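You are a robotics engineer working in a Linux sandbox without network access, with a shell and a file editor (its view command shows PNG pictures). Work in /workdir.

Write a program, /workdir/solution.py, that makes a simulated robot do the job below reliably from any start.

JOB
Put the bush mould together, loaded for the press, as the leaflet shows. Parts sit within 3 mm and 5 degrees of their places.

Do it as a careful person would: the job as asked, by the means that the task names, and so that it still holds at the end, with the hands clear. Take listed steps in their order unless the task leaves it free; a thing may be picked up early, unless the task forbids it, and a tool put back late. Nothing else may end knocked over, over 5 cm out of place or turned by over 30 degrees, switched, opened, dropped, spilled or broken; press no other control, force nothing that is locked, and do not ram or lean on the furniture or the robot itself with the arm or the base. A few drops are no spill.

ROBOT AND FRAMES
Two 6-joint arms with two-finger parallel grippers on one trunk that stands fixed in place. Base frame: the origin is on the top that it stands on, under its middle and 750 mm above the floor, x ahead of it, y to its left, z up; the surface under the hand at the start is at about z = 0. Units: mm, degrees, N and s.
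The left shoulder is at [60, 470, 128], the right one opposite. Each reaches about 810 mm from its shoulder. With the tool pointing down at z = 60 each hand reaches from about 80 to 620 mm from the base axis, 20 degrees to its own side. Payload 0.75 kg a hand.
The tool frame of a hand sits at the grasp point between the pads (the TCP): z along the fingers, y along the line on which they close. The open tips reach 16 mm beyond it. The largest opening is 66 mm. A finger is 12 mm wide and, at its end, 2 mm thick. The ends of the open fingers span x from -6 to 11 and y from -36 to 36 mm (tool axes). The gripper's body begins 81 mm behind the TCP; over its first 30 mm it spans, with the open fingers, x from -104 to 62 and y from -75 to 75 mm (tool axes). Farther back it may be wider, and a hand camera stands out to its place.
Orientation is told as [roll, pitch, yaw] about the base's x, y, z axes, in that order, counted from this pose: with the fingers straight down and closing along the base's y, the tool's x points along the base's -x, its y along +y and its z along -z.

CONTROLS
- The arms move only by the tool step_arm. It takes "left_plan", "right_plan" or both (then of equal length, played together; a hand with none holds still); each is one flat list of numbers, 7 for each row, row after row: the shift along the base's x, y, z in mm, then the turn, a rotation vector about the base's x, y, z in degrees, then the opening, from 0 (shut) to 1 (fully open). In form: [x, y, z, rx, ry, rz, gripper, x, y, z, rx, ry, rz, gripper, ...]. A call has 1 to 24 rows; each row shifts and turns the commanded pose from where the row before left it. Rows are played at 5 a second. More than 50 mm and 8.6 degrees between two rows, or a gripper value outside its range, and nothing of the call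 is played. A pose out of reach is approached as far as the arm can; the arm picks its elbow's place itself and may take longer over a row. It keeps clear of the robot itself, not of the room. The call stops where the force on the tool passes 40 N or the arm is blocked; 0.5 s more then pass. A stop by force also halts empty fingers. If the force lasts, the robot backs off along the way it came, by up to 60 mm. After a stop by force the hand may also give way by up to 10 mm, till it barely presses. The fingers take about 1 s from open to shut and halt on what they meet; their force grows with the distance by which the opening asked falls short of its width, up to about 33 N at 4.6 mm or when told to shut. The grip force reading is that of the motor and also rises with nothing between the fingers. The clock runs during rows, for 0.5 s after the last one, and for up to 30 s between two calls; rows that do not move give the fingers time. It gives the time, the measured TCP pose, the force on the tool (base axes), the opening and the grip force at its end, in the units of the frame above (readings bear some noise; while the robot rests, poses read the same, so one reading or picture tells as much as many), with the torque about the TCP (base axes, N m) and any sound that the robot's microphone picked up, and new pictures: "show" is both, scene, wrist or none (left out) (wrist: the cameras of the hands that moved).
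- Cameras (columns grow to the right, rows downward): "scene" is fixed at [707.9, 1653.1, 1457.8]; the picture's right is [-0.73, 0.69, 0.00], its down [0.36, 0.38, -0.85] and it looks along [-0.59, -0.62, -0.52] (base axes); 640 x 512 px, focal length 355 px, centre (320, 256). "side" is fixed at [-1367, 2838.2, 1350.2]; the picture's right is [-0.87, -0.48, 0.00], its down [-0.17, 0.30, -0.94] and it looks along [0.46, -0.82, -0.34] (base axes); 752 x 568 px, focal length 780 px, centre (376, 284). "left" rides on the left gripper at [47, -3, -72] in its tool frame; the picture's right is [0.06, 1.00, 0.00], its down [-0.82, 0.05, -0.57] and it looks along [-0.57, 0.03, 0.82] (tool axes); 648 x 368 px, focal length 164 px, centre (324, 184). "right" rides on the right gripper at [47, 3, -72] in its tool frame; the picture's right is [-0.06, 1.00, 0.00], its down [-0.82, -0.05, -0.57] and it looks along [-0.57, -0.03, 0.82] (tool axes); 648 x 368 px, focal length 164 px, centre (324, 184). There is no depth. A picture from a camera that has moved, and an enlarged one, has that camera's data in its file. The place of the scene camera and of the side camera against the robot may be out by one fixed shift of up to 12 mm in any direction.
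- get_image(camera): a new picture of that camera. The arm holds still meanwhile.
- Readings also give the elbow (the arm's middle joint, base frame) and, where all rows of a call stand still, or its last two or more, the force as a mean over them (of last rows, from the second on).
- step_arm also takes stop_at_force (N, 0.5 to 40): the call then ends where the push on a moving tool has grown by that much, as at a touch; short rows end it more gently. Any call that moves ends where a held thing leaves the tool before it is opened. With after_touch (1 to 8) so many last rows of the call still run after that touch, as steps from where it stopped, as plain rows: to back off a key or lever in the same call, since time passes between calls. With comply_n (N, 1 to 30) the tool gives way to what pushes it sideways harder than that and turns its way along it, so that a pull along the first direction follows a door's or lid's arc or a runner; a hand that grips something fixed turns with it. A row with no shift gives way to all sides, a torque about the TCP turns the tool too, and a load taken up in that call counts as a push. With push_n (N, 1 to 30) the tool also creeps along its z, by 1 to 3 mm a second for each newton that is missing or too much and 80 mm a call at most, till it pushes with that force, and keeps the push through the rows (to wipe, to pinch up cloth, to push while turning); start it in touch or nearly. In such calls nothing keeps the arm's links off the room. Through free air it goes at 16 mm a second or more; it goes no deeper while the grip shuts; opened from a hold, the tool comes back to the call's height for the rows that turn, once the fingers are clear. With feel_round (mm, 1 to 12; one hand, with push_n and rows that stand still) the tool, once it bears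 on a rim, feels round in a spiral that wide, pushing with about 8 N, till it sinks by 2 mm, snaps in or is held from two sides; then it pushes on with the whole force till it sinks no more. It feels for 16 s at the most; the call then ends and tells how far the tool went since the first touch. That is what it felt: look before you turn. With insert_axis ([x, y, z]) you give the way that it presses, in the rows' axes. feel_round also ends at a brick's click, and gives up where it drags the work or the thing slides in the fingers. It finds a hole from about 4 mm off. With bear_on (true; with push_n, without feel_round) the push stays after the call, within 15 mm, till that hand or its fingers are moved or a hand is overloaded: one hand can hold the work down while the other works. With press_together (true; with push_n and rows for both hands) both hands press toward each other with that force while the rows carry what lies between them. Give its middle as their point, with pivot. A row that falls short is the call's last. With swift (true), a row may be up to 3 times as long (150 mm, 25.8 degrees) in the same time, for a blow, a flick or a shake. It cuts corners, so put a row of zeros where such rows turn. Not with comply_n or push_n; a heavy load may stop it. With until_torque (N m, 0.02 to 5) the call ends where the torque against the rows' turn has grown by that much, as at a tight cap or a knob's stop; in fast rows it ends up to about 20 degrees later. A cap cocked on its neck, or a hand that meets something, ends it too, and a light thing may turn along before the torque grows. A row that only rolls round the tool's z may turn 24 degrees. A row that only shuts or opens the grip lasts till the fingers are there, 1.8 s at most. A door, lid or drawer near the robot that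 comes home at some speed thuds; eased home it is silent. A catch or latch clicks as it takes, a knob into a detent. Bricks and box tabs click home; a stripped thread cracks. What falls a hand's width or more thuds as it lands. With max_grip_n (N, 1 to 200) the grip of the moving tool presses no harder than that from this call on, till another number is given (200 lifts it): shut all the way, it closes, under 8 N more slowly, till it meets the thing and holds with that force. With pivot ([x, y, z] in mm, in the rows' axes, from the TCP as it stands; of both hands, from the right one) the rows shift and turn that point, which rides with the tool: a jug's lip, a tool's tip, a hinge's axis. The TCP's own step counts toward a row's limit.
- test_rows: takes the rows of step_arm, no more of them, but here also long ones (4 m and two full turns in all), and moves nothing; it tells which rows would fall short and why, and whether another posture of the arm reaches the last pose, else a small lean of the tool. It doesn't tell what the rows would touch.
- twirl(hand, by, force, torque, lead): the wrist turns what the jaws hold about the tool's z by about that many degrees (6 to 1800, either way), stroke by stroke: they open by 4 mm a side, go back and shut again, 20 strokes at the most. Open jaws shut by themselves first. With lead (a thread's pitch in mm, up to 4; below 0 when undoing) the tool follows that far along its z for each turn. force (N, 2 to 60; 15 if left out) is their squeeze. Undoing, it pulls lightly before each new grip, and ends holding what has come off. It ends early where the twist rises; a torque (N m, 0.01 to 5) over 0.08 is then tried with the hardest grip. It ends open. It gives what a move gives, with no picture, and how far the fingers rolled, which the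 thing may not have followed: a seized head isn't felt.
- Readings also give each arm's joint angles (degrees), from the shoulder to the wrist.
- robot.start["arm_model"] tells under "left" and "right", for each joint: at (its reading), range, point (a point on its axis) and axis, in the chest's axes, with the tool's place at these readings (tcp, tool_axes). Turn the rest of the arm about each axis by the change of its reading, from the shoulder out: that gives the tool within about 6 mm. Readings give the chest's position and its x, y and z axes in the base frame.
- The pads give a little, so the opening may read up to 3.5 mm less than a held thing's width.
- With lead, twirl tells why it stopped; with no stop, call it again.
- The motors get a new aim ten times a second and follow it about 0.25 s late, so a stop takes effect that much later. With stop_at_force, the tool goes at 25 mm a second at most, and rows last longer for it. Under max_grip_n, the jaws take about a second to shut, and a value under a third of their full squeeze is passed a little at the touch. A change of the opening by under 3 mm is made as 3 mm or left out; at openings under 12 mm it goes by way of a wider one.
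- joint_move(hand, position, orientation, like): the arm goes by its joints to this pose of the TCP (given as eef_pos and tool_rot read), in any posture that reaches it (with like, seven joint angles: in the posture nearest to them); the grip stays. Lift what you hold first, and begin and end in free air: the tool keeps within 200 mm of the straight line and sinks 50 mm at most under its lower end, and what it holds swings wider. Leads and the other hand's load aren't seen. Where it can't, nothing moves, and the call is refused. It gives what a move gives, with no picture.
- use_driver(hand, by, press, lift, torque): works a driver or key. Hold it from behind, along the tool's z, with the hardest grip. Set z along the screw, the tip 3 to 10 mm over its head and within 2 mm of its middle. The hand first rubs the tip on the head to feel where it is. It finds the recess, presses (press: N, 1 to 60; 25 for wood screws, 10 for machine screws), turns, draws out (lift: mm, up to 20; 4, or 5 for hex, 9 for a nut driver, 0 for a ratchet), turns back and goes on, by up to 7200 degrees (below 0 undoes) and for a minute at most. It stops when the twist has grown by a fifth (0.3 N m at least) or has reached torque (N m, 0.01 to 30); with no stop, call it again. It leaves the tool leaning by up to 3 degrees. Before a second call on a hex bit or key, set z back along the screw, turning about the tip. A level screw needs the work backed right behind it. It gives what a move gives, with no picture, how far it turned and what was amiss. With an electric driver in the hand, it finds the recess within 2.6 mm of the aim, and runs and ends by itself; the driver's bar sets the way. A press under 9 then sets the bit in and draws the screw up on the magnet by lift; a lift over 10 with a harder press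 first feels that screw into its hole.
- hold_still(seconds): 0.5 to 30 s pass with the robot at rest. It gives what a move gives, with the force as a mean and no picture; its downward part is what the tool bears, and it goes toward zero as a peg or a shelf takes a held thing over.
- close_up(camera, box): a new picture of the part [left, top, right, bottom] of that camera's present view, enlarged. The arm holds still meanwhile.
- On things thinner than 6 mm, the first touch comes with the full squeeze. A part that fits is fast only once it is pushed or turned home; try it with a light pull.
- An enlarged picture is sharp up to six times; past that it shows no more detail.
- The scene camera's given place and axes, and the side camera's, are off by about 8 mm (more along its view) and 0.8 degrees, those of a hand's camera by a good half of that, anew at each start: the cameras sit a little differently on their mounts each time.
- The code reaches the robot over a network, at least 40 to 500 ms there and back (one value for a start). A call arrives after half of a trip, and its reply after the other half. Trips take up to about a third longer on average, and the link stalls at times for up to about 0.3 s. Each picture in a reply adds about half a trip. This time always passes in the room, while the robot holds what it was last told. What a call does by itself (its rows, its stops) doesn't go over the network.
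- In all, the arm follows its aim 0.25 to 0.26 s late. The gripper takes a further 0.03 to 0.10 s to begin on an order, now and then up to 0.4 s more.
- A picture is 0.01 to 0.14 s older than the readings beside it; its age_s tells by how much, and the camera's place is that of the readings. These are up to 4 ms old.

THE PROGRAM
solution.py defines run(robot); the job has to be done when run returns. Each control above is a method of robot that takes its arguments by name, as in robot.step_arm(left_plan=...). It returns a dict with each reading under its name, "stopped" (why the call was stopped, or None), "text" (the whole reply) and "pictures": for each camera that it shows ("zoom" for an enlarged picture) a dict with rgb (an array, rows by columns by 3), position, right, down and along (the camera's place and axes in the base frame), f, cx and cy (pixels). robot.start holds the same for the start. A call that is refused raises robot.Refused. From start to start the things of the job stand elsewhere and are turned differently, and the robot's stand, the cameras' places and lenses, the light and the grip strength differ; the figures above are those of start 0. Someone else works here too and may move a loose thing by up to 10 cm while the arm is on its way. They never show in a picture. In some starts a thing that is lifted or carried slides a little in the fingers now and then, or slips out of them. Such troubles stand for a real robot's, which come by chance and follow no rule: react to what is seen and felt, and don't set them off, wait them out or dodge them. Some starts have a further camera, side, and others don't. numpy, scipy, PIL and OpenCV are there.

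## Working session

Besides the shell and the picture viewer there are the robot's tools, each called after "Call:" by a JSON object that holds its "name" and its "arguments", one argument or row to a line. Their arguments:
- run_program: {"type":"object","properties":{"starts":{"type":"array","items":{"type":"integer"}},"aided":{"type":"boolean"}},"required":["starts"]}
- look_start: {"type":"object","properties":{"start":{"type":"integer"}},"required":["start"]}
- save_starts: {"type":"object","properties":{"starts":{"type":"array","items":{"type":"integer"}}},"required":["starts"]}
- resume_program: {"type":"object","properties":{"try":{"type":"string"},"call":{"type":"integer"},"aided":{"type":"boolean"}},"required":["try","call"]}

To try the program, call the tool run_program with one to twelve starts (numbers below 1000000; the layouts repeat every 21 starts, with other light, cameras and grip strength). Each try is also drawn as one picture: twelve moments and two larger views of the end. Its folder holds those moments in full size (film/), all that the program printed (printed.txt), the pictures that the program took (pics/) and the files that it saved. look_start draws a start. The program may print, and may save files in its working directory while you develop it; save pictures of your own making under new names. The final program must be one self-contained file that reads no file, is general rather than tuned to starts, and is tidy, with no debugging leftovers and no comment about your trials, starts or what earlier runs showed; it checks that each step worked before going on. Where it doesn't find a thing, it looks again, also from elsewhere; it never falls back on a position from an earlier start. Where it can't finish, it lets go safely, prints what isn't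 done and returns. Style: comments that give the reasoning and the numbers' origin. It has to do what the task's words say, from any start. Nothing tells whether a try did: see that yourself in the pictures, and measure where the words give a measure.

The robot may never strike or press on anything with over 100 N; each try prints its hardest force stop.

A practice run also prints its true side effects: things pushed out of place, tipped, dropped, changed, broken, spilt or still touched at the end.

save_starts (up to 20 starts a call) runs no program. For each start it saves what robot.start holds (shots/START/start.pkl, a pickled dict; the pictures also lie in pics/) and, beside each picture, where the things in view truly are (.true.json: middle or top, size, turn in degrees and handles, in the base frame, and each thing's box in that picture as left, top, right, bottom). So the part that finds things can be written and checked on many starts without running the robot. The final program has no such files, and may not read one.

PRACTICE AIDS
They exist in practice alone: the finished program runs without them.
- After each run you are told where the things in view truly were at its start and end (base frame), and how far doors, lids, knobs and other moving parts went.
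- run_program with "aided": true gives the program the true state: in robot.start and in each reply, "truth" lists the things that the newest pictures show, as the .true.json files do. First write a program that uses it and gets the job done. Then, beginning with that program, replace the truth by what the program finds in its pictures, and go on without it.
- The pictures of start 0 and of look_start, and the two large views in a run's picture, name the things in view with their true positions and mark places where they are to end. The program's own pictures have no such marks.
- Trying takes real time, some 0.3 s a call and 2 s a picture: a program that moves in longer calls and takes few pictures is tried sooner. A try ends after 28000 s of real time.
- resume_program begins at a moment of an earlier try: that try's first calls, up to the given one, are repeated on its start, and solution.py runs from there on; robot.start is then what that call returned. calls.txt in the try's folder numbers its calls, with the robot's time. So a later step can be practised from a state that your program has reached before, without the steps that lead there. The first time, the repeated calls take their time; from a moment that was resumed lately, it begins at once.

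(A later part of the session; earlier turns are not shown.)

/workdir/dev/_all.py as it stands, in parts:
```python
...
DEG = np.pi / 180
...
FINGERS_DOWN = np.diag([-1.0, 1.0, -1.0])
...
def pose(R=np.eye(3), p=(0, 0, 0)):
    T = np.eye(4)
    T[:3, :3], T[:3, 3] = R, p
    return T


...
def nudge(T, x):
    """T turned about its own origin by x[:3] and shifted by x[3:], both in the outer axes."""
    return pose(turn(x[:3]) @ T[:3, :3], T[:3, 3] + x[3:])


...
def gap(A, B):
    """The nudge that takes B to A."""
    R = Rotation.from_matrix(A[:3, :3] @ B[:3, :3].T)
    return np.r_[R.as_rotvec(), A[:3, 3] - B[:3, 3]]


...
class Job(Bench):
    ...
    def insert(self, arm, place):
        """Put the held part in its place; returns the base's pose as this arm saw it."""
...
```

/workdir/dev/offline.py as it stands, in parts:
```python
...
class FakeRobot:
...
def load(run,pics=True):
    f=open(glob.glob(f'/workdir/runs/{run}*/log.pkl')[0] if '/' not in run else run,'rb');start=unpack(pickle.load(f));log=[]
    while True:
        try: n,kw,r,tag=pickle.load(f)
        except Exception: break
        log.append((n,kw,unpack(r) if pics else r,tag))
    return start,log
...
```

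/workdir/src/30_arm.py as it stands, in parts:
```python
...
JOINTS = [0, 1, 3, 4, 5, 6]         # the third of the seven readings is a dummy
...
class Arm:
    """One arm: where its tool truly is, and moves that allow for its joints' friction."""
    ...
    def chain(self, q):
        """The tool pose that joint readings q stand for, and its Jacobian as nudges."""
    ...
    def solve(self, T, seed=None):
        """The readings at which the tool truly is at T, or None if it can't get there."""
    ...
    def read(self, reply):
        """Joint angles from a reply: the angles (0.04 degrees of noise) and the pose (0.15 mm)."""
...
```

```bash
cd /workdir/dev && cat > lag.py <<'EOF'
from offline import *
def series(run):
    start,log=load(run,False);rb=FakeRobot(start);arms={n:Arm(rb,n) for n in('left','right')};out=[]
    for i,(n,kw,r,tag) in enumerate(log):
        if n=='joint_move':
            a=arms[kw['hand']];a.aim=pose(Rotation.from_euler('xyz',kw['orientation'],degrees=True).as_matrix()@FINGERS_DOWN,kw['position']);rows=np.zeros((0,7))
        elif n=='step_arm':
            a=arms['left' if 'left_plan' in kw else 'right'];rows=np.reshape(kw[a.name+'_plan'],(-1,7))
            for row in rows: a.aim=nudge(a.aim,np.r_[row[3:6]*DEG,row[:3]])
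        else: continue
        a.read(r);c=a.q.copy()
        for _ in range(6):
            T,J=a.chain(c);c=c+np.linalg.solve(J,gap(a.aim,T))
        out.append(dict(i=i+1,arm=a.name,rows=rows,c=c/DEG,q=a.q/DEG,F=a.force,open=a.opening,t=r['time_s'],raw=np.array(r[a.name+'_joint angles'])[JOINTS],tq=r[a.name+'_wrist_torque']))
    return out,arms
if __name__=='__main__':
    S,_=series(sys.argv[1]);last={}
    for s in S:
        p=last.get(s['arm']);last[s['arm']]=s
        if p is None or not int(sys.argv[2])<=s['i']<=int(sys.argv[3]): continue
        f=lambda v:' '.join('%5.2f'%x for x in np.clip(v,-9.99,9.99))
        print('%3d %s %2d | dc %s | dq %s | lag %s | %.1f'%(s['i'],s['arm'][0],len(s['rows']),f(s['c']-p['c']),f(s['q']-p['q']),f(s['c']-s['q']),s['t']-p['t']))
EOF
python3 lag.py 012_start0 67 200
```

```text
 67 l 13 | dc -9.99 -9.99  8.36 -0.56  7.00 -9.99 | dq -9.99 -9.99  8.59 -0.43  6.41 -9.99 | lag -0.30 -0.90 -0.38 -0.13  0.66 -0.38 | 23.4
 68 r 15 | dc  9.99  9.99 -9.99  0.49 -8.15 -9.99 | dq  9.99  9.99 -9.99  0.40 -7.38 -9.99 | lag  0.08 -0.59 -0.13 -0.06 -0.50 -0.43 | 39.0
 70 r  6 | dc  0.07 -0.12  2.66 -0.50 -2.51  0.66 | dq  0.03  0.29  1.97 -0.50 -2.79  0.01 | lag  0.12 -1.01  0.56 -0.07 -0.22  0.21 | 2.3
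 71 r  3 | dc  0.13  0.02  0.48  0.36 -0.12  0.20 | dq  0.04  0.01  0.55  0.32 -0.27  0.10 | lag  0.20 -1.00  0.50 -0.03 -0.07  0.32 | 1.2
 72 r  3 | dc  0.08  0.00  0.51 -0.21 -0.55  0.12 | dq -0.01  0.04  0.49 -0.00 -0.47  0.01 | lag  0.29 -1.04  0.52 -0.24 -0.15  0.43 | 1.3
 73 r  4 | dc  0.06  0.79  2.86 -0.11 -3.90  0.12 | dq  0.08  0.38  3.22 -0.01 -3.84  0.38 | lag  0.27 -0.62  0.16 -0.34 -0.22  0.17 | 1.5
 74 r  3 | dc  0.01  0.08  0.36 -0.03 -0.50 -0.49 | dq -0.01  0.01  0.48 -0.01 -0.71 -0.08 | lag  0.29 -0.55  0.03 -0.37 -0.00 -0.24 | 1.3
 75 r  3 | dc -0.00  0.16  0.04 -0.10 -0.45 -0.11 | dq  0.23  0.18  0.33 -0.47 -0.58 -0.24 | lag  0.06 -0.57 -0.26  0.00  0.13 -0.12 | 1.3
 76 r  3 | dc  0.00 -0.00  0.00 -0.00 -0.00 -0.00 | dq  0.02  0.01  0.00 -0.04 -0.00 -0.08 | lag  0.04 -0.58 -0.26  0.04  0.13 -0.04 | 1.5
 77 r 18 | dc  9.95 -9.99  9.99 -0.10 -2.65 -0.94 | dq  9.99 -9.99  9.99  0.02 -2.10 -1.28 | lag -0.09 -0.58  0.18 -0.08 -0.42  0.30 | 4.5
 79 r  6 | dc  0.76  0.34  1.26  0.16 -1.85 -0.09 | dq  0.47  0.35  1.19  0.01 -1.99  0.11 | lag  0.20 -0.59  0.24  0.07 -0.28  0.11 | 2.4
 80 r  3 | dc  0.00  0.29  0.62  0.03 -0.72 -0.52 | dq  0.01  0.11  0.86  0.26 -0.95 -0.51 | lag  0.20 -0.41 -0.00 -0.16 -0.05  0.09 | 1.3
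 81 r  3 | dc  0.00  0.36  0.11 -0.37 -0.31  0.74 | dq -0.03  0.52  0.01 -0.06 -0.07  0.20 | lag  0.23 -0.57  0.10 -0.46 -0.30  0.63 | 1.3
 82 r  3 | dc -0.00  0.01 -0.01 -0.15 -0.15  0.24 | dq -0.04  0.15  0.02 -0.21 -0.12  0.28 | lag  0.26 -0.71  0.07 -0.40 -0.33  0.60 | 1.2
 83 r  3 | dc  0.08  0.01  0.00 -0.02 -0.12  0.05 | dq  0.02  0.10  0.00  0.00  0.01  0.21 | lag  0.33 -0.79  0.07 -0.43 -0.46  0.45 | 1.3
 84 r  3 | dc  0.09  0.01  0.00 -0.07 -0.16 -0.46 | dq  0.08  0.02 -0.02 -0.27 -0.41  0.01 | lag  0.34 -0.80  0.09 -0.23 -0.22 -0.02 | 1.3
 85 r  3 | dc -0.00  0.00  0.41  0.41 -0.34 -0.13 | dq  0.04 -0.03  0.48  0.14 -0.59 -0.19 | lag  0.30 -0.77  0.02  0.04  0.03  0.03 | 1.3
 86 r  2 | dc  0.03  0.30  0.59 -0.09 -1.12 -0.04 | dq  0.02  0.06  0.57 -0.06 -0.82  0.00 | lag  0.32 -0.53  0.04  0.02 -0.27 -0.01 | 1.0
 87 r  2 | dc -0.36  0.14  0.21 -0.00 -0.35  0.00 | dq -0.05  0.04  0.16  0.01 -0.30 -0.21 | lag  0.00 -0.43  0.10  0.01 -0.32  0.21 | 1.1
 88 r  2 | dc -0.02 -0.36 -0.00 -0.05  0.09 -0.22 | dq -0.01 -0.01  0.05  0.05  0.01 -0.02 | lag -0.01 -0.79  0.04 -0.09 -0.24 -0.00 | 1.1
 89 r  3 | dc -0.02  0.70  1.07  0.03 -1.72  0.42 | dq -0.02  0.56  0.85  0.01 -1.48  0.09 | lag -0.01 -0.65  0.26 -0.07 -0.48  0.32 | 1.5
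 90 r  2 | dc -0.00  0.15  0.20 -0.20 -0.35 -0.41 | dq  0.01 -0.09  0.36 -0.05 -0.50  0.14 | lag -0.03 -0.41  0.10 -0.22 -0.33 -0.22 | 1.0
 91 r  2 | dc  0.01 -0.38 -0.01 -0.02  0.10  0.20 | dq  0.05 -0.01  0.01 -0.10 -0.03  0.10 | lag -0.07 -0.78  0.09 -0.14 -0.20 -0.12 | 1.1
 92 r  3 | dc  0.00 -0.00  0.00 -0.00 -0.00 -0.00 | dq  0.01  0.01  0.01 -0.13 -0.00  0.09 | lag -0.08 -0.79  0.08 -0.01 -0.20 -0.21 | 1.5
 93 r  6 | dc  0.47 -3.15 -4.27  0.02  6.38  0.09 | dq  0.22 -2.46 -3.38  0.11  6.02 -0.10 | lag  0.16 -1.48 -0.81 -0.10  0.16 -0.02 | 1.8
 95 r 16 | dc -9.99 -9.99  9.99  0.71  9.99  9.99 | dq -9.99 -9.99  9.99  0.61  9.99  9.99 | lag -0.01 -0.32 -0.31 -0.00  0.26  0.45 | 4.5
 96 l 16 | dc  9.99  9.99 -9.99  0.57 -1.02 -9.99 | dq  9.99  9.99 -9.99  0.42  0.10 -9.99 | lag  0.20 -0.83  0.19  0.02 -0.46 -0.05 | 47.2
 98 l  6 | dc -0.04  0.30  3.62 -0.30 -3.22  0.66 | dq  0.27 -0.02  3.60 -0.25 -3.39  0.59 | lag -0.11 -0.51  0.21 -0.03 -0.29  0.02 | 2.2
 99 l  3 | dc  0.01  0.43  0.57 -0.43 -0.72 -0.30 | dq  0.00  0.42  0.48 -0.39 -0.65  0.00 | lag -0.10 -0.50  0.30 -0.07 -0.37 -0.28 | 1.3
100 l  3 | dc  0.00  0.09  0.52 -0.04 -0.59 -0.04 | dq -0.01  0.01  1.17  0.01 -0.92 -0.01 | lag -0.09 -0.43 -0.35 -0.12 -0.03 -0.30 | 1.3
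101 l  4 | dc -0.68  0.67  2.51  0.65 -3.40 -0.28 | dq -0.55  0.89  1.65  0.30 -2.75 -0.22 | lag -0.22 -0.65  0.51  0.24 -0.69 -0.36 | 1.5
102 l  3 | dc -0.33  0.22  0.10  0.82 -0.16 -0.43 | dq -0.36  0.24  0.03  0.90 -0.10 -0.38 | lag -0.19 -0.67  0.58  0.16 -0.75 -0.41 | 1.2
103 l  3 | dc -0.01  0.02  0.41  0.99 -0.22 -0.57 | dq  0.01  0.03  0.65  0.80 -0.50 -0.70 | lag -0.21 -0.69  0.33  0.34 -0.46 -0.28 | 1.3
104 l  3 | dc -0.00 -0.00  0.00  0.00 -0.00 -0.00 | dq -0.12 -0.02  0.13  0.30 -0.22 -0.08 | lag -0.09 -0.67  0.21  0.04 -0.24 -0.19 | 1.4
105 l 20 | dc  9.99 -9.99  9.99 -0.06 -1.50 -3.45 | dq  9.99 -9.99  9.99 -0.08 -1.79 -3.69 | lag  0.19 -0.57 -0.29  0.07  0.05  0.04 | 4.9
107 l  6 | dc  0.48  0.43  0.27 -0.95 -0.61  0.96 | dq  0.46  0.39 -0.03 -0.69 -0.45  0.58 | lag  0.21 -0.52  0.00 -0.19 -0.11  0.42 | 2.5
108 l  3 | dc  0.11  0.25  0.89 -0.33 -0.96  0.19 | dq  0.06  0.22  1.05 -0.30 -1.03  0.23 | lag  0.26 -0.49 -0.16 -0.23 -0.03  0.38 | 1.3
109 l  3 | dc  0.05  0.17  0.23 -0.05 -0.44 -0.37 | dq  0.10 -0.00  0.40 -0.05 -0.50 -0.01 | lag  0.21 -0.32 -0.32 -0.23  0.03  0.02 | 1.2
110 l  3 | dc  0.00  0.05  0.01 -0.09 -0.12  0.38 | dq  0.00  0.12  0.00 -0.00 -0.02 -0.00 | lag  0.21 -0.39 -0.32 -0.31 -0.08  0.40 | 1.3
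111 l  3 | dc  0.00  0.00  0.00 -0.08 -0.12  0.03 | dq -0.00  0.00  0.02 -0.25 -0.00  0.02 | lag  0.21 -0.39 -0.33 -0.15 -0.19  0.40 | 1.3
112 l  3 | dc -0.00  0.00  0.00  0.40 -0.14  0.00 | dq  0.04  0.02  0.01 -0.05 -0.08  0.17 | lag  0.18 -0.41 -0.34  0.30 -0.25  0.24 | 1.3
113 l  3 | dc  0.00  0.23  0.34  0.14 -0.59 -0.46 | dq  0.03  0.17  0.11  0.04 -0.58 -0.20 | lag  0.15 -0.35 -0.11  0.41 -0.26 -0.03 | 1.3
114 l  2 | dc  0.03  0.26  0.56 -0.11 -1.08 -0.08 | dq -0.01  0.73  0.07  0.11 -0.46 -0.03 | lag  0.19 -0.82  0.37  0.18 -0.88 -0.08 | 1.0
115 l  3 | dc -0.01  0.90  0.37  0.11 -0.93 -0.03 | dq -0.07  0.43  0.51 -0.01 -0.98  0.00 | lag  0.25 -0.35  0.23  0.31 -0.84 -0.12 | 1.3
116 l  2 | dc -0.00  0.11  0.22  0.00 -0.32 -0.00 | dq -0.05 -0.16  0.29  0.02 -0.40  0.02 | lag  0.29 -0.08  0.15  0.29 -0.76 -0.14 | 1.2
117 l  3 | dc -0.00  0.28  0.53  0.00 -0.80 -0.01 | dq -0.02 -0.29  0.52  0.01 -0.67  0.13 | lag  0.31  0.49  0.16  0.28 -0.89 -0.28 | 1.2
118 l  2 | dc -0.13 -0.89 -0.50  0.01  0.65  0.18 | dq -0.01  0.08 -0.13  0.04  0.17 -0.01 | lag  0.20 -0.48 -0.21  0.25 -0.42 -0.09 | 1.1
119 l  3 | dc  0.00 -0.00  0.00  0.00  0.00 -0.00 | dq  0.00  0.03 -0.07  0.00  0.12  0.00 | lag  0.19 -0.51 -0.14  0.25 -0.54 -0.09 | 2.3
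120 l  6 | dc -0.00 -2.72 -4.60  0.03  6.44  0.41 | dq  0.05 -1.23 -3.97  0.16  5.64  0.27 | lag  0.14 -2.00 -0.77  0.12  0.26  0.05 | 1.9
122 l 19 | dc -9.99 -9.99  9.99 -1.02  9.98  9.99 | dq -9.99 -9.99  9.99 -0.85  9.98  9.99 | lag  0.43 -0.44 -0.29 -0.05  0.26  0.70 | 6.0
123 r 16 | dc  9.99  9.99 -9.99  1.06 -9.99 -9.99 | dq  9.99  9.99 -9.99  1.17 -9.99 -9.99 | lag  0.28 -0.32 -0.85 -0.10 -0.05  0.12 | 49.1
125 r  6 | dc -0.40  0.62  1.73 -0.03 -1.80  0.02 | dq -0.06  0.92  0.59  0.10 -1.70  0.04 | lag -0.06 -0.61  0.28 -0.23 -0.14  0.10 | 2.2
126 r  3 | dc -0.09  0.02  1.02 -0.22 -0.82 -0.11 | dq -0.10  0.07  1.15 -0.39 -0.74 -0.14 | lag -0.05 -0.66  0.16 -0.06 -0.22  0.13 | 1.3
127 r  3 | dc -0.00  0.13  0.16  0.40 -0.55  0.01 | dq -0.04  0.31  0.05  0.56 -0.34 -0.25 | lag -0.01 -0.84  0.26 -0.22 -0.43  0.39 | 1.2
128 r  4 | dc  0.02  1.03  1.57 -0.22 -2.87  0.58 | dq -0.03  1.07  0.97 -0.03 -2.55  0.41 | lag  0.04 -0.87  0.87 -0.40 -0.75  0.56 | 1.5
129 r  3 | dc -0.05  0.17  0.20  0.15 -0.38 -0.52 | dq -0.02  0.23  0.02 -0.01 -0.18 -0.01 | lag  0.01 -0.93  1.05 -0.24 -0.95  0.05 | 1.3
130 r  3 | dc -0.00  0.01  0.51  0.16 -0.23 -0.34 | dq  0.02  0.01  1.00  0.07 -0.62 -0.54 | lag -0.01 -0.93  0.56 -0.15 -0.56  0.25 | 1.3
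131 r  3 | dc  0.00  0.00 -0.00 -0.00  0.00  0.00 | dq -0.02  0.01  0.13 -0.01 -0.17 -0.01 | lag  0.01 -0.94  0.43 -0.15 -0.39  0.26 | 1.5
132 r 24 | dc  9.99  1.58 -9.99 -4.87  9.99  9.99 | dq  9.99  3.16 -9.99 -4.97  9.99  9.99 | lag -0.12 -2.51  0.67 -0.04 -0.24  0.08 | 6.2
133 r 17 | dc  8.39 -9.99  9.99 -2.58 -9.99  9.99 | dq  8.36 -9.99  9.99 -2.71 -9.99  9.99 | lag -0.09 -0.94  0.74  0.09 -0.62 -0.14 | 4.1
135 r  6 | dc -0.39  0.35  0.57 -0.00 -0.74 -0.29 | dq -0.43 -0.03  1.50  0.15 -1.56 -0.64 | lag -0.05 -0.55 -0.20 -0.06  0.20  0.21 | 2.7
136 r  3 | dc -0.01  0.35  0.06  0.20 -0.63  0.22 | dq -0.01  0.15  0.10 -0.01 -0.37  0.17 | lag -0.05 -0.36 -0.24  0.14 -0.06  0.26 | 1.3
137 r  3 | dc -0.00  0.52  0.01  0.11 -0.48  0.09 | dq -0.04  0.69  0.00  0.30 -0.26  0.08 | lag -0.01 -0.52 -0.23 -0.05 -0.27  0.26 | 1.2
138 r  3 | dc -0.00  0.01  0.00 -0.24 -0.28 -0.24 | dq -0.01  0.05 -0.00 -0.33 -0.48  0.16 | lag -0.00 -0.56 -0.23  0.05 -0.07 -0.14 | 1.3
139 r  3 | dc -0.00  0.00 -0.00  0.28  0.56 -0.20 | dq -0.00  0.02 -0.01  0.27 -0.00 -0.09 | lag -0.00 -0.58 -0.22  0.06  0.49 -0.25 | 1.4
140 r  3 | dc -0.00  0.00 -0.00 -0.13  0.17 -0.10 | dq -0.02  0.03  0.01 -0.04  0.19 -0.30 | lag  0.02 -0.60 -0.23 -0.02  0.46 -0.05 | 1.2
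141 r  3 | dc -0.00  0.33  0.01  0.02 -0.74  0.52 | dq -0.00  0.13  0.03 -0.10 -0.18  0.62 | lag  0.02 -0.40 -0.25  0.09 -0.09 -0.15 | 1.3
142 r  2 | dc -0.01  0.29  0.54 -0.15 -0.98  0.53 | dq  0.08  0.03  0.04 -0.02 -0.15  0.01 | lag -0.08 -0.14  0.26 -0.04 -0.93  0.38 | 1.3
143 r  3 | dc -0.00  0.15  0.16 -0.01 -0.31  0.04 | dq  0.02  0.44  0.33 -0.02 -0.68 -0.02 | lag -0.10 -0.42  0.09 -0.03 -0.56  0.43 | 1.3
144 r  2 | dc  0.11 -0.17 -0.32  0.00  0.50 -0.17 | dq -0.01  0.06  0.02 -0.00 -0.07  0.00 | lag  0.02 -0.66 -0.25 -0.02  0.01  0.26 | 1.0
145 r  3 | dc -0.02  0.84  0.78 -0.06 -1.60  0.18 | dq -0.01  0.77  0.19 -0.01 -0.64  0.27 | lag  0.01 -0.58  0.33 -0.07 -0.95  0.17 | 1.3
146 r  2 | dc -0.00  0.16  0.15 -0.01 -0.31 -0.29 | dq -0.01  0.09  0.20 -0.02 -0.37 -0.27 | lag  0.02 -0.51  0.28 -0.07 -0.89  0.15 | 1.2
147 r  2 | dc -0.00 -0.09 -0.51  0.04  0.82 -0.21 | dq  0.02  0.02  0.00 -0.04 -0.01  0.02 | lag -0.01 -0.62 -0.23  0.01 -0.05 -0.08 | 1.1
148 r  3 | dc -0.00 -0.00  0.00  0.00 -0.00 -0.00 | dq  0.01  0.04 -0.03 -0.18  0.01  0.08 | lag -0.02 -0.66 -0.20  0.20 -0.07 -0.16 | 1.5
149 r  5 | dc  0.17 -2.76 -3.43  0.02  5.25 -0.45 | dq  0.18 -1.31 -3.02  0.08  4.89 -0.38 | lag -0.03 -2.11 -0.62  0.14  0.29 -0.23 | 1.7
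151 r 24 | dc  8.66 -9.99  9.99  5.25 -9.99 -9.99 | dq  8.47 -9.99  9.99  5.28 -9.99 -9.99 | lag  0.16 -1.25  0.13  0.10 -0.15 -0.53 | 6.4
152 r  7 | dc  1.68 -5.57  7.73  1.04 -3.49 -9.99 | dq  1.71 -5.77  7.93  1.18 -3.73 -9.99 | lag  0.12 -1.05 -0.07 -0.03  0.08 -0.21 | 2.1
154 r  6 | dc  0.00  1.97  1.33 -0.30 -2.64  0.30 | dq -0.09  1.23  1.35 -0.22 -2.78 -0.00 | lag  0.22 -0.30 -0.09 -0.11  0.23  0.08 | 2.4
155 r  3 | dc  0.19  0.82  0.47 -0.10 -0.92  0.06 | dq -0.03  0.71  0.50  0.05 -0.90 -0.05 | lag  0.44 -0.19 -0.12 -0.26  0.21  0.20 | 1.3
156 r  3 | dc  0.20  0.49  0.26 -0.14 -0.68  0.11 | dq  0.24  0.32  0.26 -0.09 -0.58  0.06 | lag  0.39 -0.02 -0.12 -0.31  0.11  0.24 | 1.2
157 r  4 | dc -0.18  2.53  1.61 -0.09 -4.07  0.07 | dq  0.13  2.92  1.53 -0.21 -4.02  0.36 | lag  0.07 -0.41 -0.04 -0.19  0.06 -0.05 | 1.5
158 r  3 | dc  0.00  0.00 -0.00 -0.00  0.00  0.00 | dq  0.13  0.00  0.01 -0.26  0.01  0.45 | lag -0.05 -0.41 -0.06  0.07  0.05 -0.50 | 1.5
159 r 23 | dc -9.37  9.99 -9.99 -0.08  9.99 -4.48 | dq -9.48  9.99 -9.99 -0.03  9.99 -5.29 | lag  0.05 -0.34  0.10  0.01 -0.37  0.31 | 5.5
161 r  6 | dc -0.13  0.02  0.84  0.20 -1.56  0.08 | dq -0.06  0.25  0.61  0.18 -1.53  0.10 | lag -0.02 -0.57  0.33  0.04 -0.40  0.30 | 2.5
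162 r  3 | dc -0.16  0.09  0.68  0.12 -0.80  0.08 | dq -0.01  0.14  0.78  0.04 -0.86  0.02 | lag -0.16 -0.62  0.23  0.12 -0.35  0.36 | 1.3
163 r  3 | dc -0.14  0.14  0.19  0.07 -0.43  0.06 | dq -0.20  0.02  0.61  0.16 -0.90  0.10 | lag -0.11 -0.50 -0.19  0.04  0.13  0.32 | 1.3
164 r  3 | dc -0.00  0.39  0.03  0.01 -0.29 -0.43 | dq -0.01  0.14  0.03  0.19 -0.18 -0.14 | lag -0.10 -0.25 -0.18 -0.14  0.02  0.03 | 1.2
165 r  2 | dc -0.02  0.22  0.65  0.18 -1.04 -0.03 | dq -0.05  0.45  0.26 -0.02 -0.65  0.00 | lag -0.06 -0.47  0.20  0.06 -0.37 -0.01 | 1.1
166 r  2 | dc  0.19  0.14  0.17 -0.00 -0.31  0.00 | dq -0.01  0.22  0.01 -0.01 -0.11  0.00 | lag  0.13 -0.54  0.36  0.07 -0.57 -0.01 | 1.1
167 r  2 | dc -0.05  0.03 -0.52 -0.02  0.66 -0.00 | dq  0.01  0.02  0.00 -0.00  0.02  0.00 | lag  0.07 -0.54 -0.16  0.04  0.07 -0.01 | 1.1
168 r  3 | dc -0.00  0.72  0.79 -0.01 -1.45  0.01 | dq  0.01  0.48  0.79  0.04 -1.43  0.10 | lag  0.06 -0.30 -0.16  0.00  0.04 -0.10 | 1.2
169 r  2 | dc -0.00  0.15  0.16 -0.14 -0.31  0.00 | dq -0.04  0.30  0.02 -0.02 -0.20 -0.01 | lag  0.10 -0.45 -0.02 -0.12 -0.07 -0.09 | 1.1
170 r  2 | dc -0.02 -0.06 -0.14  0.02  0.16  0.08 | dq -0.00 -0.01  0.03 -0.00 -0.05  0.00 | lag  0.08 -0.51 -0.19 -0.10  0.15 -0.01 | 1.1
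171 r  3 | dc  0.00  0.00 -0.00 -0.00  0.00  0.00 | dq  0.05  0.03  0.00 -0.16  0.17  0.00 | lag  0.03 -0.54 -0.19  0.06 -0.02 -0.01 | 1.5
172 r  5 | dc  0.07 -3.17 -3.50  0.01  5.33 -0.03 | dq  0.04 -1.73 -3.13 -0.02  5.21 -0.07 | lag  0.07 -1.99 -0.56  0.09  0.09  0.03 | 1.7
174 r 15 | dc -9.99  9.99 -9.99 -0.75  9.99  9.38 | dq -9.99  9.99 -9.99 -0.60  9.99  9.31 | lag -0.11 -0.42 -0.87 -0.06  0.09  0.11 | 4.3
176 r  6 | dc  0.04 -0.01  3.89  0.20 -3.50 -0.46 | dq  0.22  0.14  3.72  0.20 -3.70  0.05 | lag -0.29 -0.57 -0.71 -0.06  0.29 -0.41 | 2.1
177 r  3 | dc -0.26  0.01  0.20 -0.13 -0.33 -0.28 | dq -0.39 -0.02  0.38  0.00 -0.23 -0.38 | lag -0.15 -0.54 -0.88 -0.19  0.20 -0.31 | 1.3
178 r  3 | dc -0.01 -0.00  0.43  0.43 -0.67 -0.08 | dq -0.01  0.01  0.03 -0.00 -0.06 -0.00 | lag -0.16 -0.55 -0.47  0.24 -0.40 -0.38 | 1.3
179 r  4 | dc  0.30  0.19  3.34 -0.30 -3.77  0.58 | dq  0.06  0.88  2.49  0.00 -3.69  0.18 | lag  0.09 -1.24  0.38 -0.06 -0.47  0.02 | 1.4
180 r  3 | dc  0.00  0.69 -0.89 -0.00  0.75 -0.43 | dq  0.00  0.01  0.22 -0.01 -0.07 -0.29 | lag  0.09 -0.56 -0.73 -0.06  0.35 -0.12 | 1.3
181 r  3 | dc  0.00  0.00 -0.00 -0.00  0.00  0.00 | dq -0.00  0.01 -0.03  0.00  0.24 -0.01 | lag  0.09 -0.57 -0.70 -0.06  0.11 -0.10 | 1.7
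182 r 24 | dc  9.99 -9.99  9.99  6.75 -9.99 -9.99 | dq  9.99 -9.99  9.99  6.72 -9.99 -9.99 | lag  0.12 -0.43  0.04 -0.03 -0.01 -0.23 | 5.8
183 r  3 | dc -0.00  0.09  0.17  0.01 -0.26 -0.03 | dq -0.01  0.16  0.20 -0.03 -0.30 -0.01 | lag  0.13 -0.49  0.00  0.01  0.03 -0.25 | 1.2
185 r  6 | dc  0.04  0.49  1.06 -0.35 -0.74  0.12 | dq -0.18  0.78  0.48 -0.25 -0.03  0.06 | lag  0.35 -0.77  0.58 -0.09 -0.67 -0.19 | 2.3
186 r  3 | dc  0.30  0.04  1.00  0.02 -1.40 -0.08 | dq  0.33  0.03  1.26  0.04 -1.79 -0.14 | lag  0.32 -0.76  0.33 -0.12 -0.27 -0.12 | 1.2
187 r  3 | dc  0.00  0.19  0.07 -0.28 -0.15  0.46 | dq  0.04  0.15  0.07 -0.17 -0.07  0.10 | lag  0.28 -0.72  0.33 -0.23 -0.36  0.24 | 1.3
188 r  3 | dc  0.00  0.33  0.39  0.19 -0.76 -0.41 | dq  0.02  0.04  0.83 -0.00 -1.25 -0.18 | lag  0.26 -0.44 -0.12 -0.04  0.14  0.01 | 1.3
189 r  2 | dc  0.01  0.09  0.90  0.01 -1.32 -0.25 | dq  0.04  0.34  0.22 -0.00 -0.58  0.02 | lag  0.23 -0.69  0.56 -0.02 -0.60 -0.25 | 1.1
190 r  3 | dc  0.04  0.76  0.65  0.04 -1.43 -0.08 | dq -0.04  0.74  0.80  0.04 -1.50 -0.04 | lag  0.30 -0.67  0.41 -0.02 -0.52 -0.28 | 1.3
191 r  3 | dc -0.00  0.00 -0.00  0.00  0.00 -0.00 | dq  0.03  0.03  0.43  0.08 -0.63 -0.26 | lag  0.28 -0.70 -0.02 -0.09  0.11 -0.03 | 1.5
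192 r  5 | dc  0.03 -3.23 -2.74 -0.37  4.60  0.78 | dq  0.05 -1.68 -2.52 -0.33  4.76  0.18 | lag  0.26 -2.26 -0.24 -0.14 -0.05  0.57 | 1.7
194 r 23 | dc -9.99 -9.99  9.99 -5.62  9.99  9.99 | dq -9.99 -9.99  9.99 -5.76  9.99  9.99 | lag -0.27 -0.82 -0.05 -0.01  0.52 -0.10 | 6.8
195 l 12 | dc  9.99  9.99  9.99  1.36 -9.99 -9.99 | dq  9.99  9.99  9.99  1.18 -9.99 -9.99 | lag  0.28  0.16  0.07  0.13 -0.79 -0.04 | 125.4
197 l  6 | dc -0.59  1.97  1.74  0.24 -4.03 -1.00 | dq -0.17  2.45  1.68  0.44 -4.39 -1.01 | lag -0.15 -0.32  0.13 -0.07 -0.43 -0.02 | 2.2
198 l  3 | dc -0.44  0.29  0.55 -0.40 -0.92 -0.11 | dq -0.22  0.21  0.72 -0.40 -1.18 -0.08 | lag -0.36 -0.24 -0.05 -0.07 -0.17 -0.05 | 1.3
199 l  3 | dc -0.21  0.55  0.13  0.48 -0.53 -0.05 | dq -0.04  0.24  0.40 -0.01 -0.89  0.37 | lag -0.54  0.07 -0.32  0.42  0.18 -0.47 | 1.3
200 l  3 | dc -0.18  2.98  1.16  0.47 -3.76 -0.59 | dq -0.53  3.59  0.83  0.90 -3.61 -1.08 | lag -0.19 -0.53  0.01 -0.01  0.03  0.02 | 1.3
```

```bash
cd /workdir/dev && cat tail_noise.py; head -c 1500 tail_move.py; ls ../runs/009_start0 ../runs/007_start0 ../runs/006_start1; cat an19.py | head -40
```

```text
def run(robot):
    robot = Recorder(robot); t0 = time.time()
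    b = Bench(robot); truth = robot.start['truth']
    b.calibrate()
    robot.tag = 'survey'
    b.survey()
    a = b.arms[1]
    T = pose(attitude(0, 0), b.base[:3, 3] + (45, 0, 125)); b.travel(a, T); b.floor = 0
    robot.tag = 'noise'
    for k in range(30):
        if k < 15: a.play([shifted(a.aim, (0, 0.7, -1.5))], 1)
        elif k < 25: a.play([shifted(a.aim, np.array((0, 0.7, -1.5)) * f) for f in (.5, .8, .95, .99, 1)], 1)
        else: a.play([shifted(a.aim, (0, 0.02, -0.02))], 1)
        a.picture(apply(b.base, [(-60, 0, 12), (60, 0, 12)]), 10)
def run(robot):
    robot = Recorder(robot); t0 = time.time()
    b = Bench(robot); rng = np.random.default_rng(1); U = np.r_[[DEG]*3, 1, 1, 1]
    for a in b.arms:
        a.reset_aim(); print(robot.last['text'][-300:]); print('after sync', gap(a.aim, a.tool()) / U)
        b.park(a)
    for a in b.arms:
        n = 0
        while n < 12:
            p = np.array([rng.uniform(80, 400), a.side * rng.uniform(-60, 300), 130]); out = np.arctan2(*(p - a.shoulder)[1::-1])
            T = pose(attitude(out + rng.uniform(-1.3, 1.3), rng.choice([0, 15, 25]) * DEG), p)
            if a.solve(shifted(T, 30 * UP)) is None or a.solve(T) is None: continue
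            n += 1
            b.travel(a, shifted(T, 30 * UP)); m0 = gap(shifted(T, 30 * UP), a.tool()) / U
            m1 = a.approach(T, -UP) / U
            G = shifted(T, -16 * UP)
            a.follow(a.timed(a.straight(G), 3)); m2 = gap(G, a.tool()) / U
            a.follow(a.timed(a.straight(T), 3)); m3 = gap(T, a.tool()) / U
            print(a.name, (a.q / DEG).round(0), m0[3:], m1, m2[3:], m3[3:])
        b.park(a)
    print('t', time.time() - t0, len(robot.log))
../runs/006_start1:
calls.txt
film
film.png
log.pkl
pics
printed.txt
solution.py

../runs/007_start0:
calls.txt
film
film.png
log.pkl
pics
printed.txt
solution.py

../runs/009_start0:
calls.txt
film
film.png
log.pkl
pics
printed.txt
solution.py
from offline import *
out=[]
for run in ('008_start0','008_start2','010_start5'):
    start,log,arms,B,V=views_of(run)
    for i,tag,v in V:
        if v.sees(np.array([(0,0,30.),(0,0,100)])).all() and abs(v.camera[1,3])>100:
            x,z=np.meshgrid(np.arange(-120,120,.6),np.arange(240,-20,-.6));G=np.dstack([x,0*x,z])
            im=cv2.remap(v.rgb,*np.moveaxis(v.project(G).astype(np.float32),2,0),cv2.INTER_CUBIC);im=(255*(im/255.)**.6).astype(np.uint8)
            for a in range(-100,101,50): cv2.line(im,(int((a+120)/.6),0),(int((a+120)/.6),500),(255,0,0),1)
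            for a in range(0,240,50): cv2.line(im,(0,int((240-a)/.6)),(500,int((240-a)/.6)),(255,0,0),1)
            out.append(label(im,f'{run} {v.camera[:3,3].round()}'))
print(len(out));show(out[:8],4)
```

```bash
cd /workdir/dev && cat > /tmp/x.py <<'EOF'
import sys;sys.path.insert(0,'/workdir/dev')
from lag import *
for run in('009_start0','009_start2'):
    S,arms=series(run);a=arms['right'];S=S[-31:]
    for p,s in zip(S,S[1:]):
        f=lambda v:' '.join('%5.2f'%x for x in np.clip(v,-9.99,9.99))
        g=gap(a.chain(s['c']*DEG)[0],a.chain(s['q']*DEG)[0])
        print('%3d %2d | dc %s | dq %s | lag %s | %s | %s'%(s['i'],len(s['rows']),f(s['c']-p['c']),f(s['q']-p['q']),f(s['c']-s['q']),f(g[3:]),f(g[:3]/DEG)))
EOF
python3 /tmp/x.py
```

```text
105  9 | dc  0.10  3.38  3.23 -0.54 -4.47  1.05 | dq -0.25  2.43  3.32 -0.40 -4.72  1.17 | lag  0.25 -0.47  0.14 -0.26 -0.04  0.05 | -0.82  0.13  2.18 |  0.13 -0.43  0.29
106  5 | dc  0.33  0.18  0.67 -0.38 -0.95  0.16 | dq  0.19  0.09  0.79 -0.38 -0.80  0.02 | lag  0.38 -0.38  0.02 -0.27 -0.19  0.19 | -0.62  1.63  2.41 |  0.30 -0.54  0.33
107  9 | dc  0.11  1.32  1.88 -0.44 -3.24  0.86 | dq  0.43  1.31  1.79 -0.44 -3.00  1.08 | lag  0.07 -0.38  0.11 -0.26 -0.44 -0.03 |  0.82  0.68  2.05 |  0.38 -0.62  0.28
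108  9 | dc -0.56 -2.28 -2.30  0.76  3.11 -1.29 | dq -0.24 -1.62 -1.10  0.33  2.28 -0.97 | lag -0.26 -1.03 -1.09  0.16  0.39 -0.34 |  3.64  2.21  9.99 |  1.28 -1.10 -0.06
109 23 | dc -0.95  4.78 -9.99  9.99  9.99 -9.99 | dq -1.10  3.93 -9.99  9.99  9.99 -9.99 | lag -0.11 -0.19 -0.88  0.08  0.39 -0.27 |  2.08  1.69  5.63 |  0.55 -0.42  0.14
110  9 | dc  0.20  1.35  4.59 -0.23 -5.13  0.14 | dq -0.09  1.17  4.01 -0.12 -4.89 -0.13 | lag  0.18 -0.01 -0.30 -0.03  0.15 -0.00 |  0.05  1.38  1.55 |  0.10 -0.13  0.19
111  5 | dc  0.23  0.57  0.30  0.03 -0.79  0.20 | dq  0.35  0.90  0.22  0.02 -0.70  0.32 | lag  0.06 -0.34 -0.22 -0.02  0.06 -0.12 |  0.44  0.87  3.06 |  0.35 -0.35  0.19
112  9 | dc -0.35  0.84  2.04  0.01 -3.15 -0.34 | dq -0.16  0.82  1.65 -0.04 -2.70 -0.42 | lag -0.13 -0.32  0.16  0.03 -0.38 -0.03 |  0.81 -0.07  1.04 |  0.41 -0.35 -0.10
113  8 | dc  0.26 -1.89 -2.43  0.20  3.12  0.34 | dq  0.04 -0.70 -1.78  0.00  2.80  0.07 | lag  0.10 -1.51 -0.49  0.23 -0.06  0.24 |  0.79  2.79  9.99 |  1.65 -1.25 -0.21
114 12 | dc  9.99 -1.40 -0.97  9.99 -4.46 -9.99 | dq  9.99 -1.60 -1.02  9.99 -4.20 -9.99 | lag  0.55 -1.30 -0.44  0.35 -0.32  0.20 | -3.19  3.18  9.99 |  1.92 -0.49  0.13
115  9 | dc  0.19  2.80  3.80  1.09 -4.10 -2.08 | dq  0.48  1.68  3.42  1.25 -4.40 -2.03 | lag  0.25 -0.19 -0.06  0.20 -0.02  0.14 | -1.90  0.92  1.73 |  0.27  0.10  0.04
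116  5 | dc -0.01  0.51  0.43  0.16 -0.75 -0.66 | dq  0.02  0.60  0.26 -0.01 -0.19 -0.50 | lag  0.22 -0.27  0.12  0.37 -0.58 -0.02 | -1.30  1.89  1.64 |  0.71 -0.05 -0.15
117  9 | dc -0.31  1.23  1.95  0.96 -3.18 -1.79 | dq -0.04  1.24  1.85  0.93 -3.34 -1.67 | lag -0.05 -0.29  0.21  0.40 -0.42 -0.14 | -0.10  0.74  1.26 |  0.56  0.03 -0.27
118  9 | dc -0.02 -2.40 -2.21 -1.01  3.12  1.76 | dq  0.06 -1.39 -1.26 -0.94  2.63  1.40 | lag -0.13 -1.31 -0.74  0.33  0.07  0.22 |  1.37  3.53  9.99 |  1.88 -0.44 -0.42
119 15 | dc -0.83  9.99 -9.99 -9.99  9.99  9.99 | dq -0.88  9.99 -9.99 -9.99  9.99  9.99 | lag -0.08 -0.85 -0.04 -0.07 -0.51  0.38 |  1.49  0.82  8.96 |  1.23 -0.53 -0.51
120  9 | dc  0.08 -0.65  5.82 -0.25 -5.40 -0.69 | dq -0.05 -0.30  5.49 -0.38 -5.48 -0.21 | lag  0.06 -1.20  0.29  0.06 -0.42 -0.10 | -0.60  0.43  9.99 |  1.23 -0.52  0.10
121  5 | dc  0.10 -0.09  0.65  0.17 -0.71 -0.35 | dq  0.18  0.02  1.03 -0.08 -0.98 -0.26 | lag -0.02 -1.30 -0.09  0.31 -0.14 -0.19 | -0.44  0.97  9.99 |  1.52 -0.40  0.13
122  8 | dc -0.21  0.27  2.11  0.33 -2.56 -0.46 | dq -0.04 -0.05  1.42  0.12 -1.90 -0.51 | lag -0.19 -0.98  0.60  0.52 -0.80 -0.14 |  0.52  0.36  6.88 |  1.28 -0.06 -0.21
123  7 | dc -0.04 -0.91 -2.34  0.10  2.53  0.89 | dq -0.02 -0.05 -0.64  0.27  1.46  0.78 | lag -0.22 -1.84 -1.10  0.35  0.27 -0.03 |  2.09  2.33  9.99 |  2.57 -0.79 -0.18
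124 15 | dc -9.99 -9.99  9.99 -7.77  6.57 -9.99 | dq -9.99 -9.99  9.99 -7.40  6.63 -9.99 | lag -0.52 -1.15 -0.49 -0.02  0.22 -0.65 |  2.64 -2.49  9.99 |  0.82 -1.15  0.13
125  9 | dc -0.05  2.32  2.54  0.11 -4.88 -0.18 | dq -0.42  1.45  2.15  0.01 -4.57 -0.36 | lag -0.15 -0.27 -0.10  0.08 -0.10 -0.47 |  1.06 -0.18  2.38 |  0.33 -0.34  0.30
126  5 | dc  0.09  0.60  1.09 -0.16 -0.78 -0.09 | dq -0.01  0.68  0.87  0.01 -0.40 -0.41 | lag -0.05 -0.36  0.13 -0.08 -0.48 -0.15 |  1.19  0.09  1.81 |  0.35 -0.62  0.12
127  9 | dc  0.25  0.86  2.14 -0.13 -3.18  0.49 | dq  0.32  0.78  2.11 -0.41 -3.04  0.38 | lag -0.13 -0.27  0.16  0.19 -0.61 -0.03 |  1.22  0.62  1.05 |  0.58 -0.47 -0.15
128  9 | dc -0.22 -1.69 -3.15  0.48  3.22 -0.22 | dq -0.09 -0.48 -2.39  0.42  2.72 -0.16 | lag -0.26 -1.48 -0.61  0.25 -0.11 -0.09 |  3.06  1.10  9.99 |  1.49 -1.62 -0.23
129 23 | dc  9.99 -9.99  9.99 -9.99 -7.52  9.99 | dq  9.99 -9.99  9.99 -9.99 -7.61  9.99 | lag  0.52 -0.94  0.09 -0.22 -0.02  0.55 | -1.88 -0.14  4.08 |  0.93 -0.33  0.05
130  9 | dc  0.37  2.92  3.47 -0.83 -4.34  1.79 | dq  0.60  1.99  3.50 -0.73 -4.08  2.00 | lag  0.29 -0.01  0.06 -0.32 -0.28  0.34 | -0.30  1.00  0.07 |  0.23 -0.29  0.13
131  5 | dc  0.04  0.46  0.80 -0.35 -1.50  0.17 | dq -0.01  0.60  0.75 -0.25 -1.52 -0.00 | lag  0.35 -0.15  0.11 -0.43 -0.26  0.52 | -0.35  0.76  0.51 |  0.32 -0.37  0.06
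132  9 | dc  0.04  1.23  2.20 -0.60 -3.41  1.11 | dq  0.27  1.41  2.36 -0.80 -3.43  1.57 | lag  0.11 -0.33 -0.05 -0.23 -0.23  0.07 |  0.28  1.26  2.07 |  0.56 -0.30  0.20
133  9 | dc -0.46 -2.38 -3.05  0.91  3.79 -1.53 | dq -0.27 -1.71 -2.34  0.72  3.45 -1.48 | lag -0.08 -0.99 -0.76 -0.04  0.11  0.01 |  1.24  3.15  8.86 |  1.60 -0.40 -0.10
134 12 | dc -9.99 -9.19 -9.99  9.99  9.99 -9.99 | dq -9.99 -9.58 -9.99  9.99  9.99 -9.99 | lag -0.46 -0.60 -0.78  0.38  0.17 -0.18 |  1.04  0.33  6.32 |  1.01 -0.77 -0.27
105  9 | dc -0.00  3.61  3.13 -0.62 -4.62  0.97 | dq -0.12  2.80  2.83 -0.56 -4.48  0.73 | lag -0.28 -0.22  0.20 -0.24 -0.46  0.33 |  1.91 -1.16  0.66 |  0.31 -0.46 -0.43
106  5 | dc -0.15  0.04  1.03 -0.30 -1.31  0.50 | dq -0.44 -0.01  1.18 -0.10 -1.50  0.35 | lag  0.01 -0.17  0.05 -0.45 -0.27  0.48 |  1.32 -0.21  1.14 |  0.14 -0.53 -0.23
107  9 | dc  0.49  1.29  1.87 -0.61 -3.01  0.90 | dq  0.39  1.16  1.83 -0.82 -2.88  1.41 | lag  0.11 -0.04  0.10 -0.24 -0.41 -0.03 |  0.55  0.83  0.12 |  0.13 -0.37  0.31
108  9 | dc -0.25 -2.08 -2.83  0.76  3.39 -1.31 | dq  0.08 -1.01 -1.77  0.10  2.60 -0.57 | lag -0.22 -1.12 -0.97  0.43  0.38 -0.77 |  2.45  2.40  9.99 |  1.31 -0.91  0.31
109 23 | dc -1.06  4.55 -9.99  9.99  9.99 -9.99 | dq -0.98  3.68 -9.99  9.99  9.99 -9.99 | lag -0.29 -0.24 -0.87  0.34  0.19 -0.45 |  2.62  2.03  5.80 |  0.89 -0.39  0.09
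110  9 | dc  0.17  1.09  4.45 -0.40 -5.28  0.42 | dq  0.16  1.01  3.42  0.09 -4.79 -0.18 | lag -0.29 -0.16  0.17 -0.15 -0.30  0.16 |  1.67 -1.35  0.08 |  0.11 -0.30 -0.39
111  5 | dc -0.25  0.47  0.79 -0.16 -1.08  0.37 | dq -0.40  0.68  0.66 -0.24 -0.91  0.29 | lag -0.14 -0.37  0.30 -0.07 -0.47  0.23 |  0.77 -0.65  0.67 |  0.35 -0.42 -0.35
112  9 | dc  0.37  0.94  2.08  0.55 -3.22  0.08 | dq  0.21  0.99  1.82  0.25 -2.90  0.31 | lag  0.03 -0.42  0.56  0.23 -0.79  0.00 | -0.80  0.44 -0.27 |  0.62 -0.29 -0.07
113  9 | dc -0.25 -2.11 -2.87 -0.53  3.39 -0.65 | dq -0.00 -1.28 -1.51 -0.23  2.42 -0.51 | lag -0.23 -1.26 -0.80 -0.07  0.19 -0.14 |  3.37  1.37  9.99 |  1.32 -1.32 -0.07
114 12 | dc  9.99 -0.89 -1.32  9.99 -4.39 -9.99 | dq  9.99 -1.04 -1.16  9.99 -4.30 -9.99 | lag  0.11 -1.11 -0.96  0.19  0.10 -0.17 |  0.13  3.54  9.99 |  1.94 -0.67  0.25
115  9 | dc -0.15  2.49  4.26  0.91 -3.52 -2.28 | dq -0.05  1.50  3.27  0.64 -3.50 -2.02 | lag  0.01 -0.12  0.02  0.46  0.08 -0.43 | -1.33  0.39  1.18 |  0.33  0.27  0.26
116  5 | dc  0.16  0.65  0.35  0.54 -1.04 -0.85 | dq  0.01  0.54  0.59  0.73 -1.12 -1.37 | lag  0.15 -0.02 -0.22  0.27  0.16  0.08 | -1.46  1.20  1.57 |  0.17  0.25  0.04
117  9 | dc  0.12  1.39  1.60  0.70 -2.68 -1.25 | dq  0.24  1.50  1.23  0.38 -2.28 -0.84 | lag  0.03 -0.13  0.15  0.59 -0.24 -0.32 | -1.26  0.91  0.77 |  0.47  0.27 -0.04
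118  9 | dc -0.34 -2.35 -2.56 -0.99  2.87  1.65 | dq -0.01 -1.08 -1.71 -0.81  2.61  1.41 | lag -0.30 -1.40 -0.70  0.41  0.02 -0.08 |  2.24  3.34  9.99 |  2.08 -0.50 -0.37
119 15 | dc -0.84  9.99 -9.99 -9.99  9.99  9.99 | dq -1.07  9.99 -9.99 -9.99  9.99  9.99 | lag -0.07 -0.20 -1.28 -0.21  0.36  0.30 |  2.44  1.96  9.34 |  0.93 -0.58 -0.32
120  9 | dc  0.24 -0.09  4.97 -0.33 -4.52 -0.42 | dq  0.01  0.26  3.57 -0.84 -3.90  0.11 | lag  0.15 -0.54  0.11  0.29 -0.26 -0.23 | -2.09  1.32  5.01 |  0.76 -0.08  0.33
121  5 | dc  0.22 -0.07  1.28  0.40 -1.32 -0.45 | dq  0.23 -0.04  1.30  0.34 -1.29 -0.40 | lag  0.14 -0.57  0.09  0.35 -0.30 -0.27 | -2.03  1.54  5.39 |  0.85 -0.07  0.34
122  9 | dc -0.01  0.33  2.42  0.17 -2.81 -0.43 | dq  0.07  0.23  2.40  0.08 -2.79 -0.29 | lag  0.05 -0.47  0.11  0.45 -0.31 -0.41 | -1.45  1.42  4.34 |  0.79  0.02  0.36
123  9 | dc -0.29 -1.40 -3.73 -0.03  3.34  0.78 | dq  0.03  0.02 -2.58  0.16  2.81  0.59 | lag -0.27 -1.89 -1.04  0.26  0.22 -0.23 |  2.74  1.76  9.99 |  2.58 -0.94 -0.04
124 15 | dc -9.99 -9.99  9.99 -8.04  5.87 -9.99 | dq -9.99 -9.99  9.99 -7.63  5.80 -9.99 | lag -0.24 -1.18 -0.39 -0.15  0.29 -0.12 |  1.20 -1.75  9.99 |  0.64 -1.12 -0.10
125  9 | dc  0.07  2.90  2.79  0.25 -4.85  0.25 | dq -0.25  2.02  2.25 -0.20 -4.24  0.01 | lag  0.07 -0.29  0.15  0.30 -0.31  0.13 | -0.65  1.41  1.26 |  0.51 -0.20 -0.13
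126  5 | dc  0.27  0.06  1.24  0.25 -1.12  0.35 | dq  0.38 -0.02  1.63  0.38 -1.59  0.39 | lag -0.04 -0.22 -0.24  0.17  0.15  0.09 |  0.32  0.65  2.69 |  0.31 -0.14 -0.18
127  8 | dc -0.37  0.99  1.64 -0.52 -2.47 -0.24 | dq -0.08  0.80  1.60 -0.27 -2.39  0.30 | lag -0.32 -0.03 -0.20 -0.08  0.07 -0.45 |  2.08 -1.51  1.18 |  0.03 -0.17  0.16
128  8 | dc -0.02 -1.78 -3.01  0.45  3.31 -0.32 | dq -0.10 -0.49 -2.17  0.18  3.09 -0.28 | lag -0.24 -1.31 -1.04  0.18  0.30 -0.49 |  3.70  1.46  9.99 |  1.35 -1.56  0.20
129 23 | dc  9.99 -9.99  9.99 -9.99 -7.51  9.99 | dq  9.99 -9.99  9.99 -9.99 -6.98  9.99 | lag  0.20 -0.83  0.06 -0.32 -0.23  0.27 |  0.04  0.18  3.92 |  0.97 -0.48  0.07
130  9 | dc -0.07  2.99  3.81 -0.69 -5.17  1.52 | dq  0.12  2.35  3.72 -1.07 -4.91  1.96 | lag  0.01 -0.19  0.15  0.06 -0.49 -0.16 | -0.19  0.95  0.27 |  0.49 -0.04  0.25
131  5 | dc  0.07  0.08  0.91  0.10 -1.51 -0.03 | dq  0.07  0.18  0.82  0.20 -1.48  0.09 | lag  0.01 -0.29  0.24 -0.04 -0.52 -0.28 | -0.01  0.53  0.35 |  0.48 -0.15  0.40
132  9 | dc -0.01  1.25  2.24 -0.57 -3.45  0.86 | dq -0.01  0.89  2.56 -0.50 -3.75  0.68 | lag  0.00  0.06 -0.07 -0.11 -0.22 -0.10 |  0.45  1.09  0.26 |  0.17 -0.14  0.19
133 10 | dc -0.01 -1.83 -3.36  0.74  4.06 -1.25 | dq -0.02 -1.10 -2.48  0.58  3.73 -1.41 | lag  0.01 -0.67 -0.95  0.05  0.11  0.06 |  0.82  4.37  8.31 |  1.49 -0.29 -0.08
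134 12 | dc -9.99 -9.28 -9.99  9.99  9.99 -9.99 | dq -9.99 -9.39 -9.99  9.99  9.99 -9.99 | lag -0.33 -0.56 -0.87  0.15  0.12 -0.37 |  1.70  0.38  6.63 |  0.88 -0.99  0.04
```

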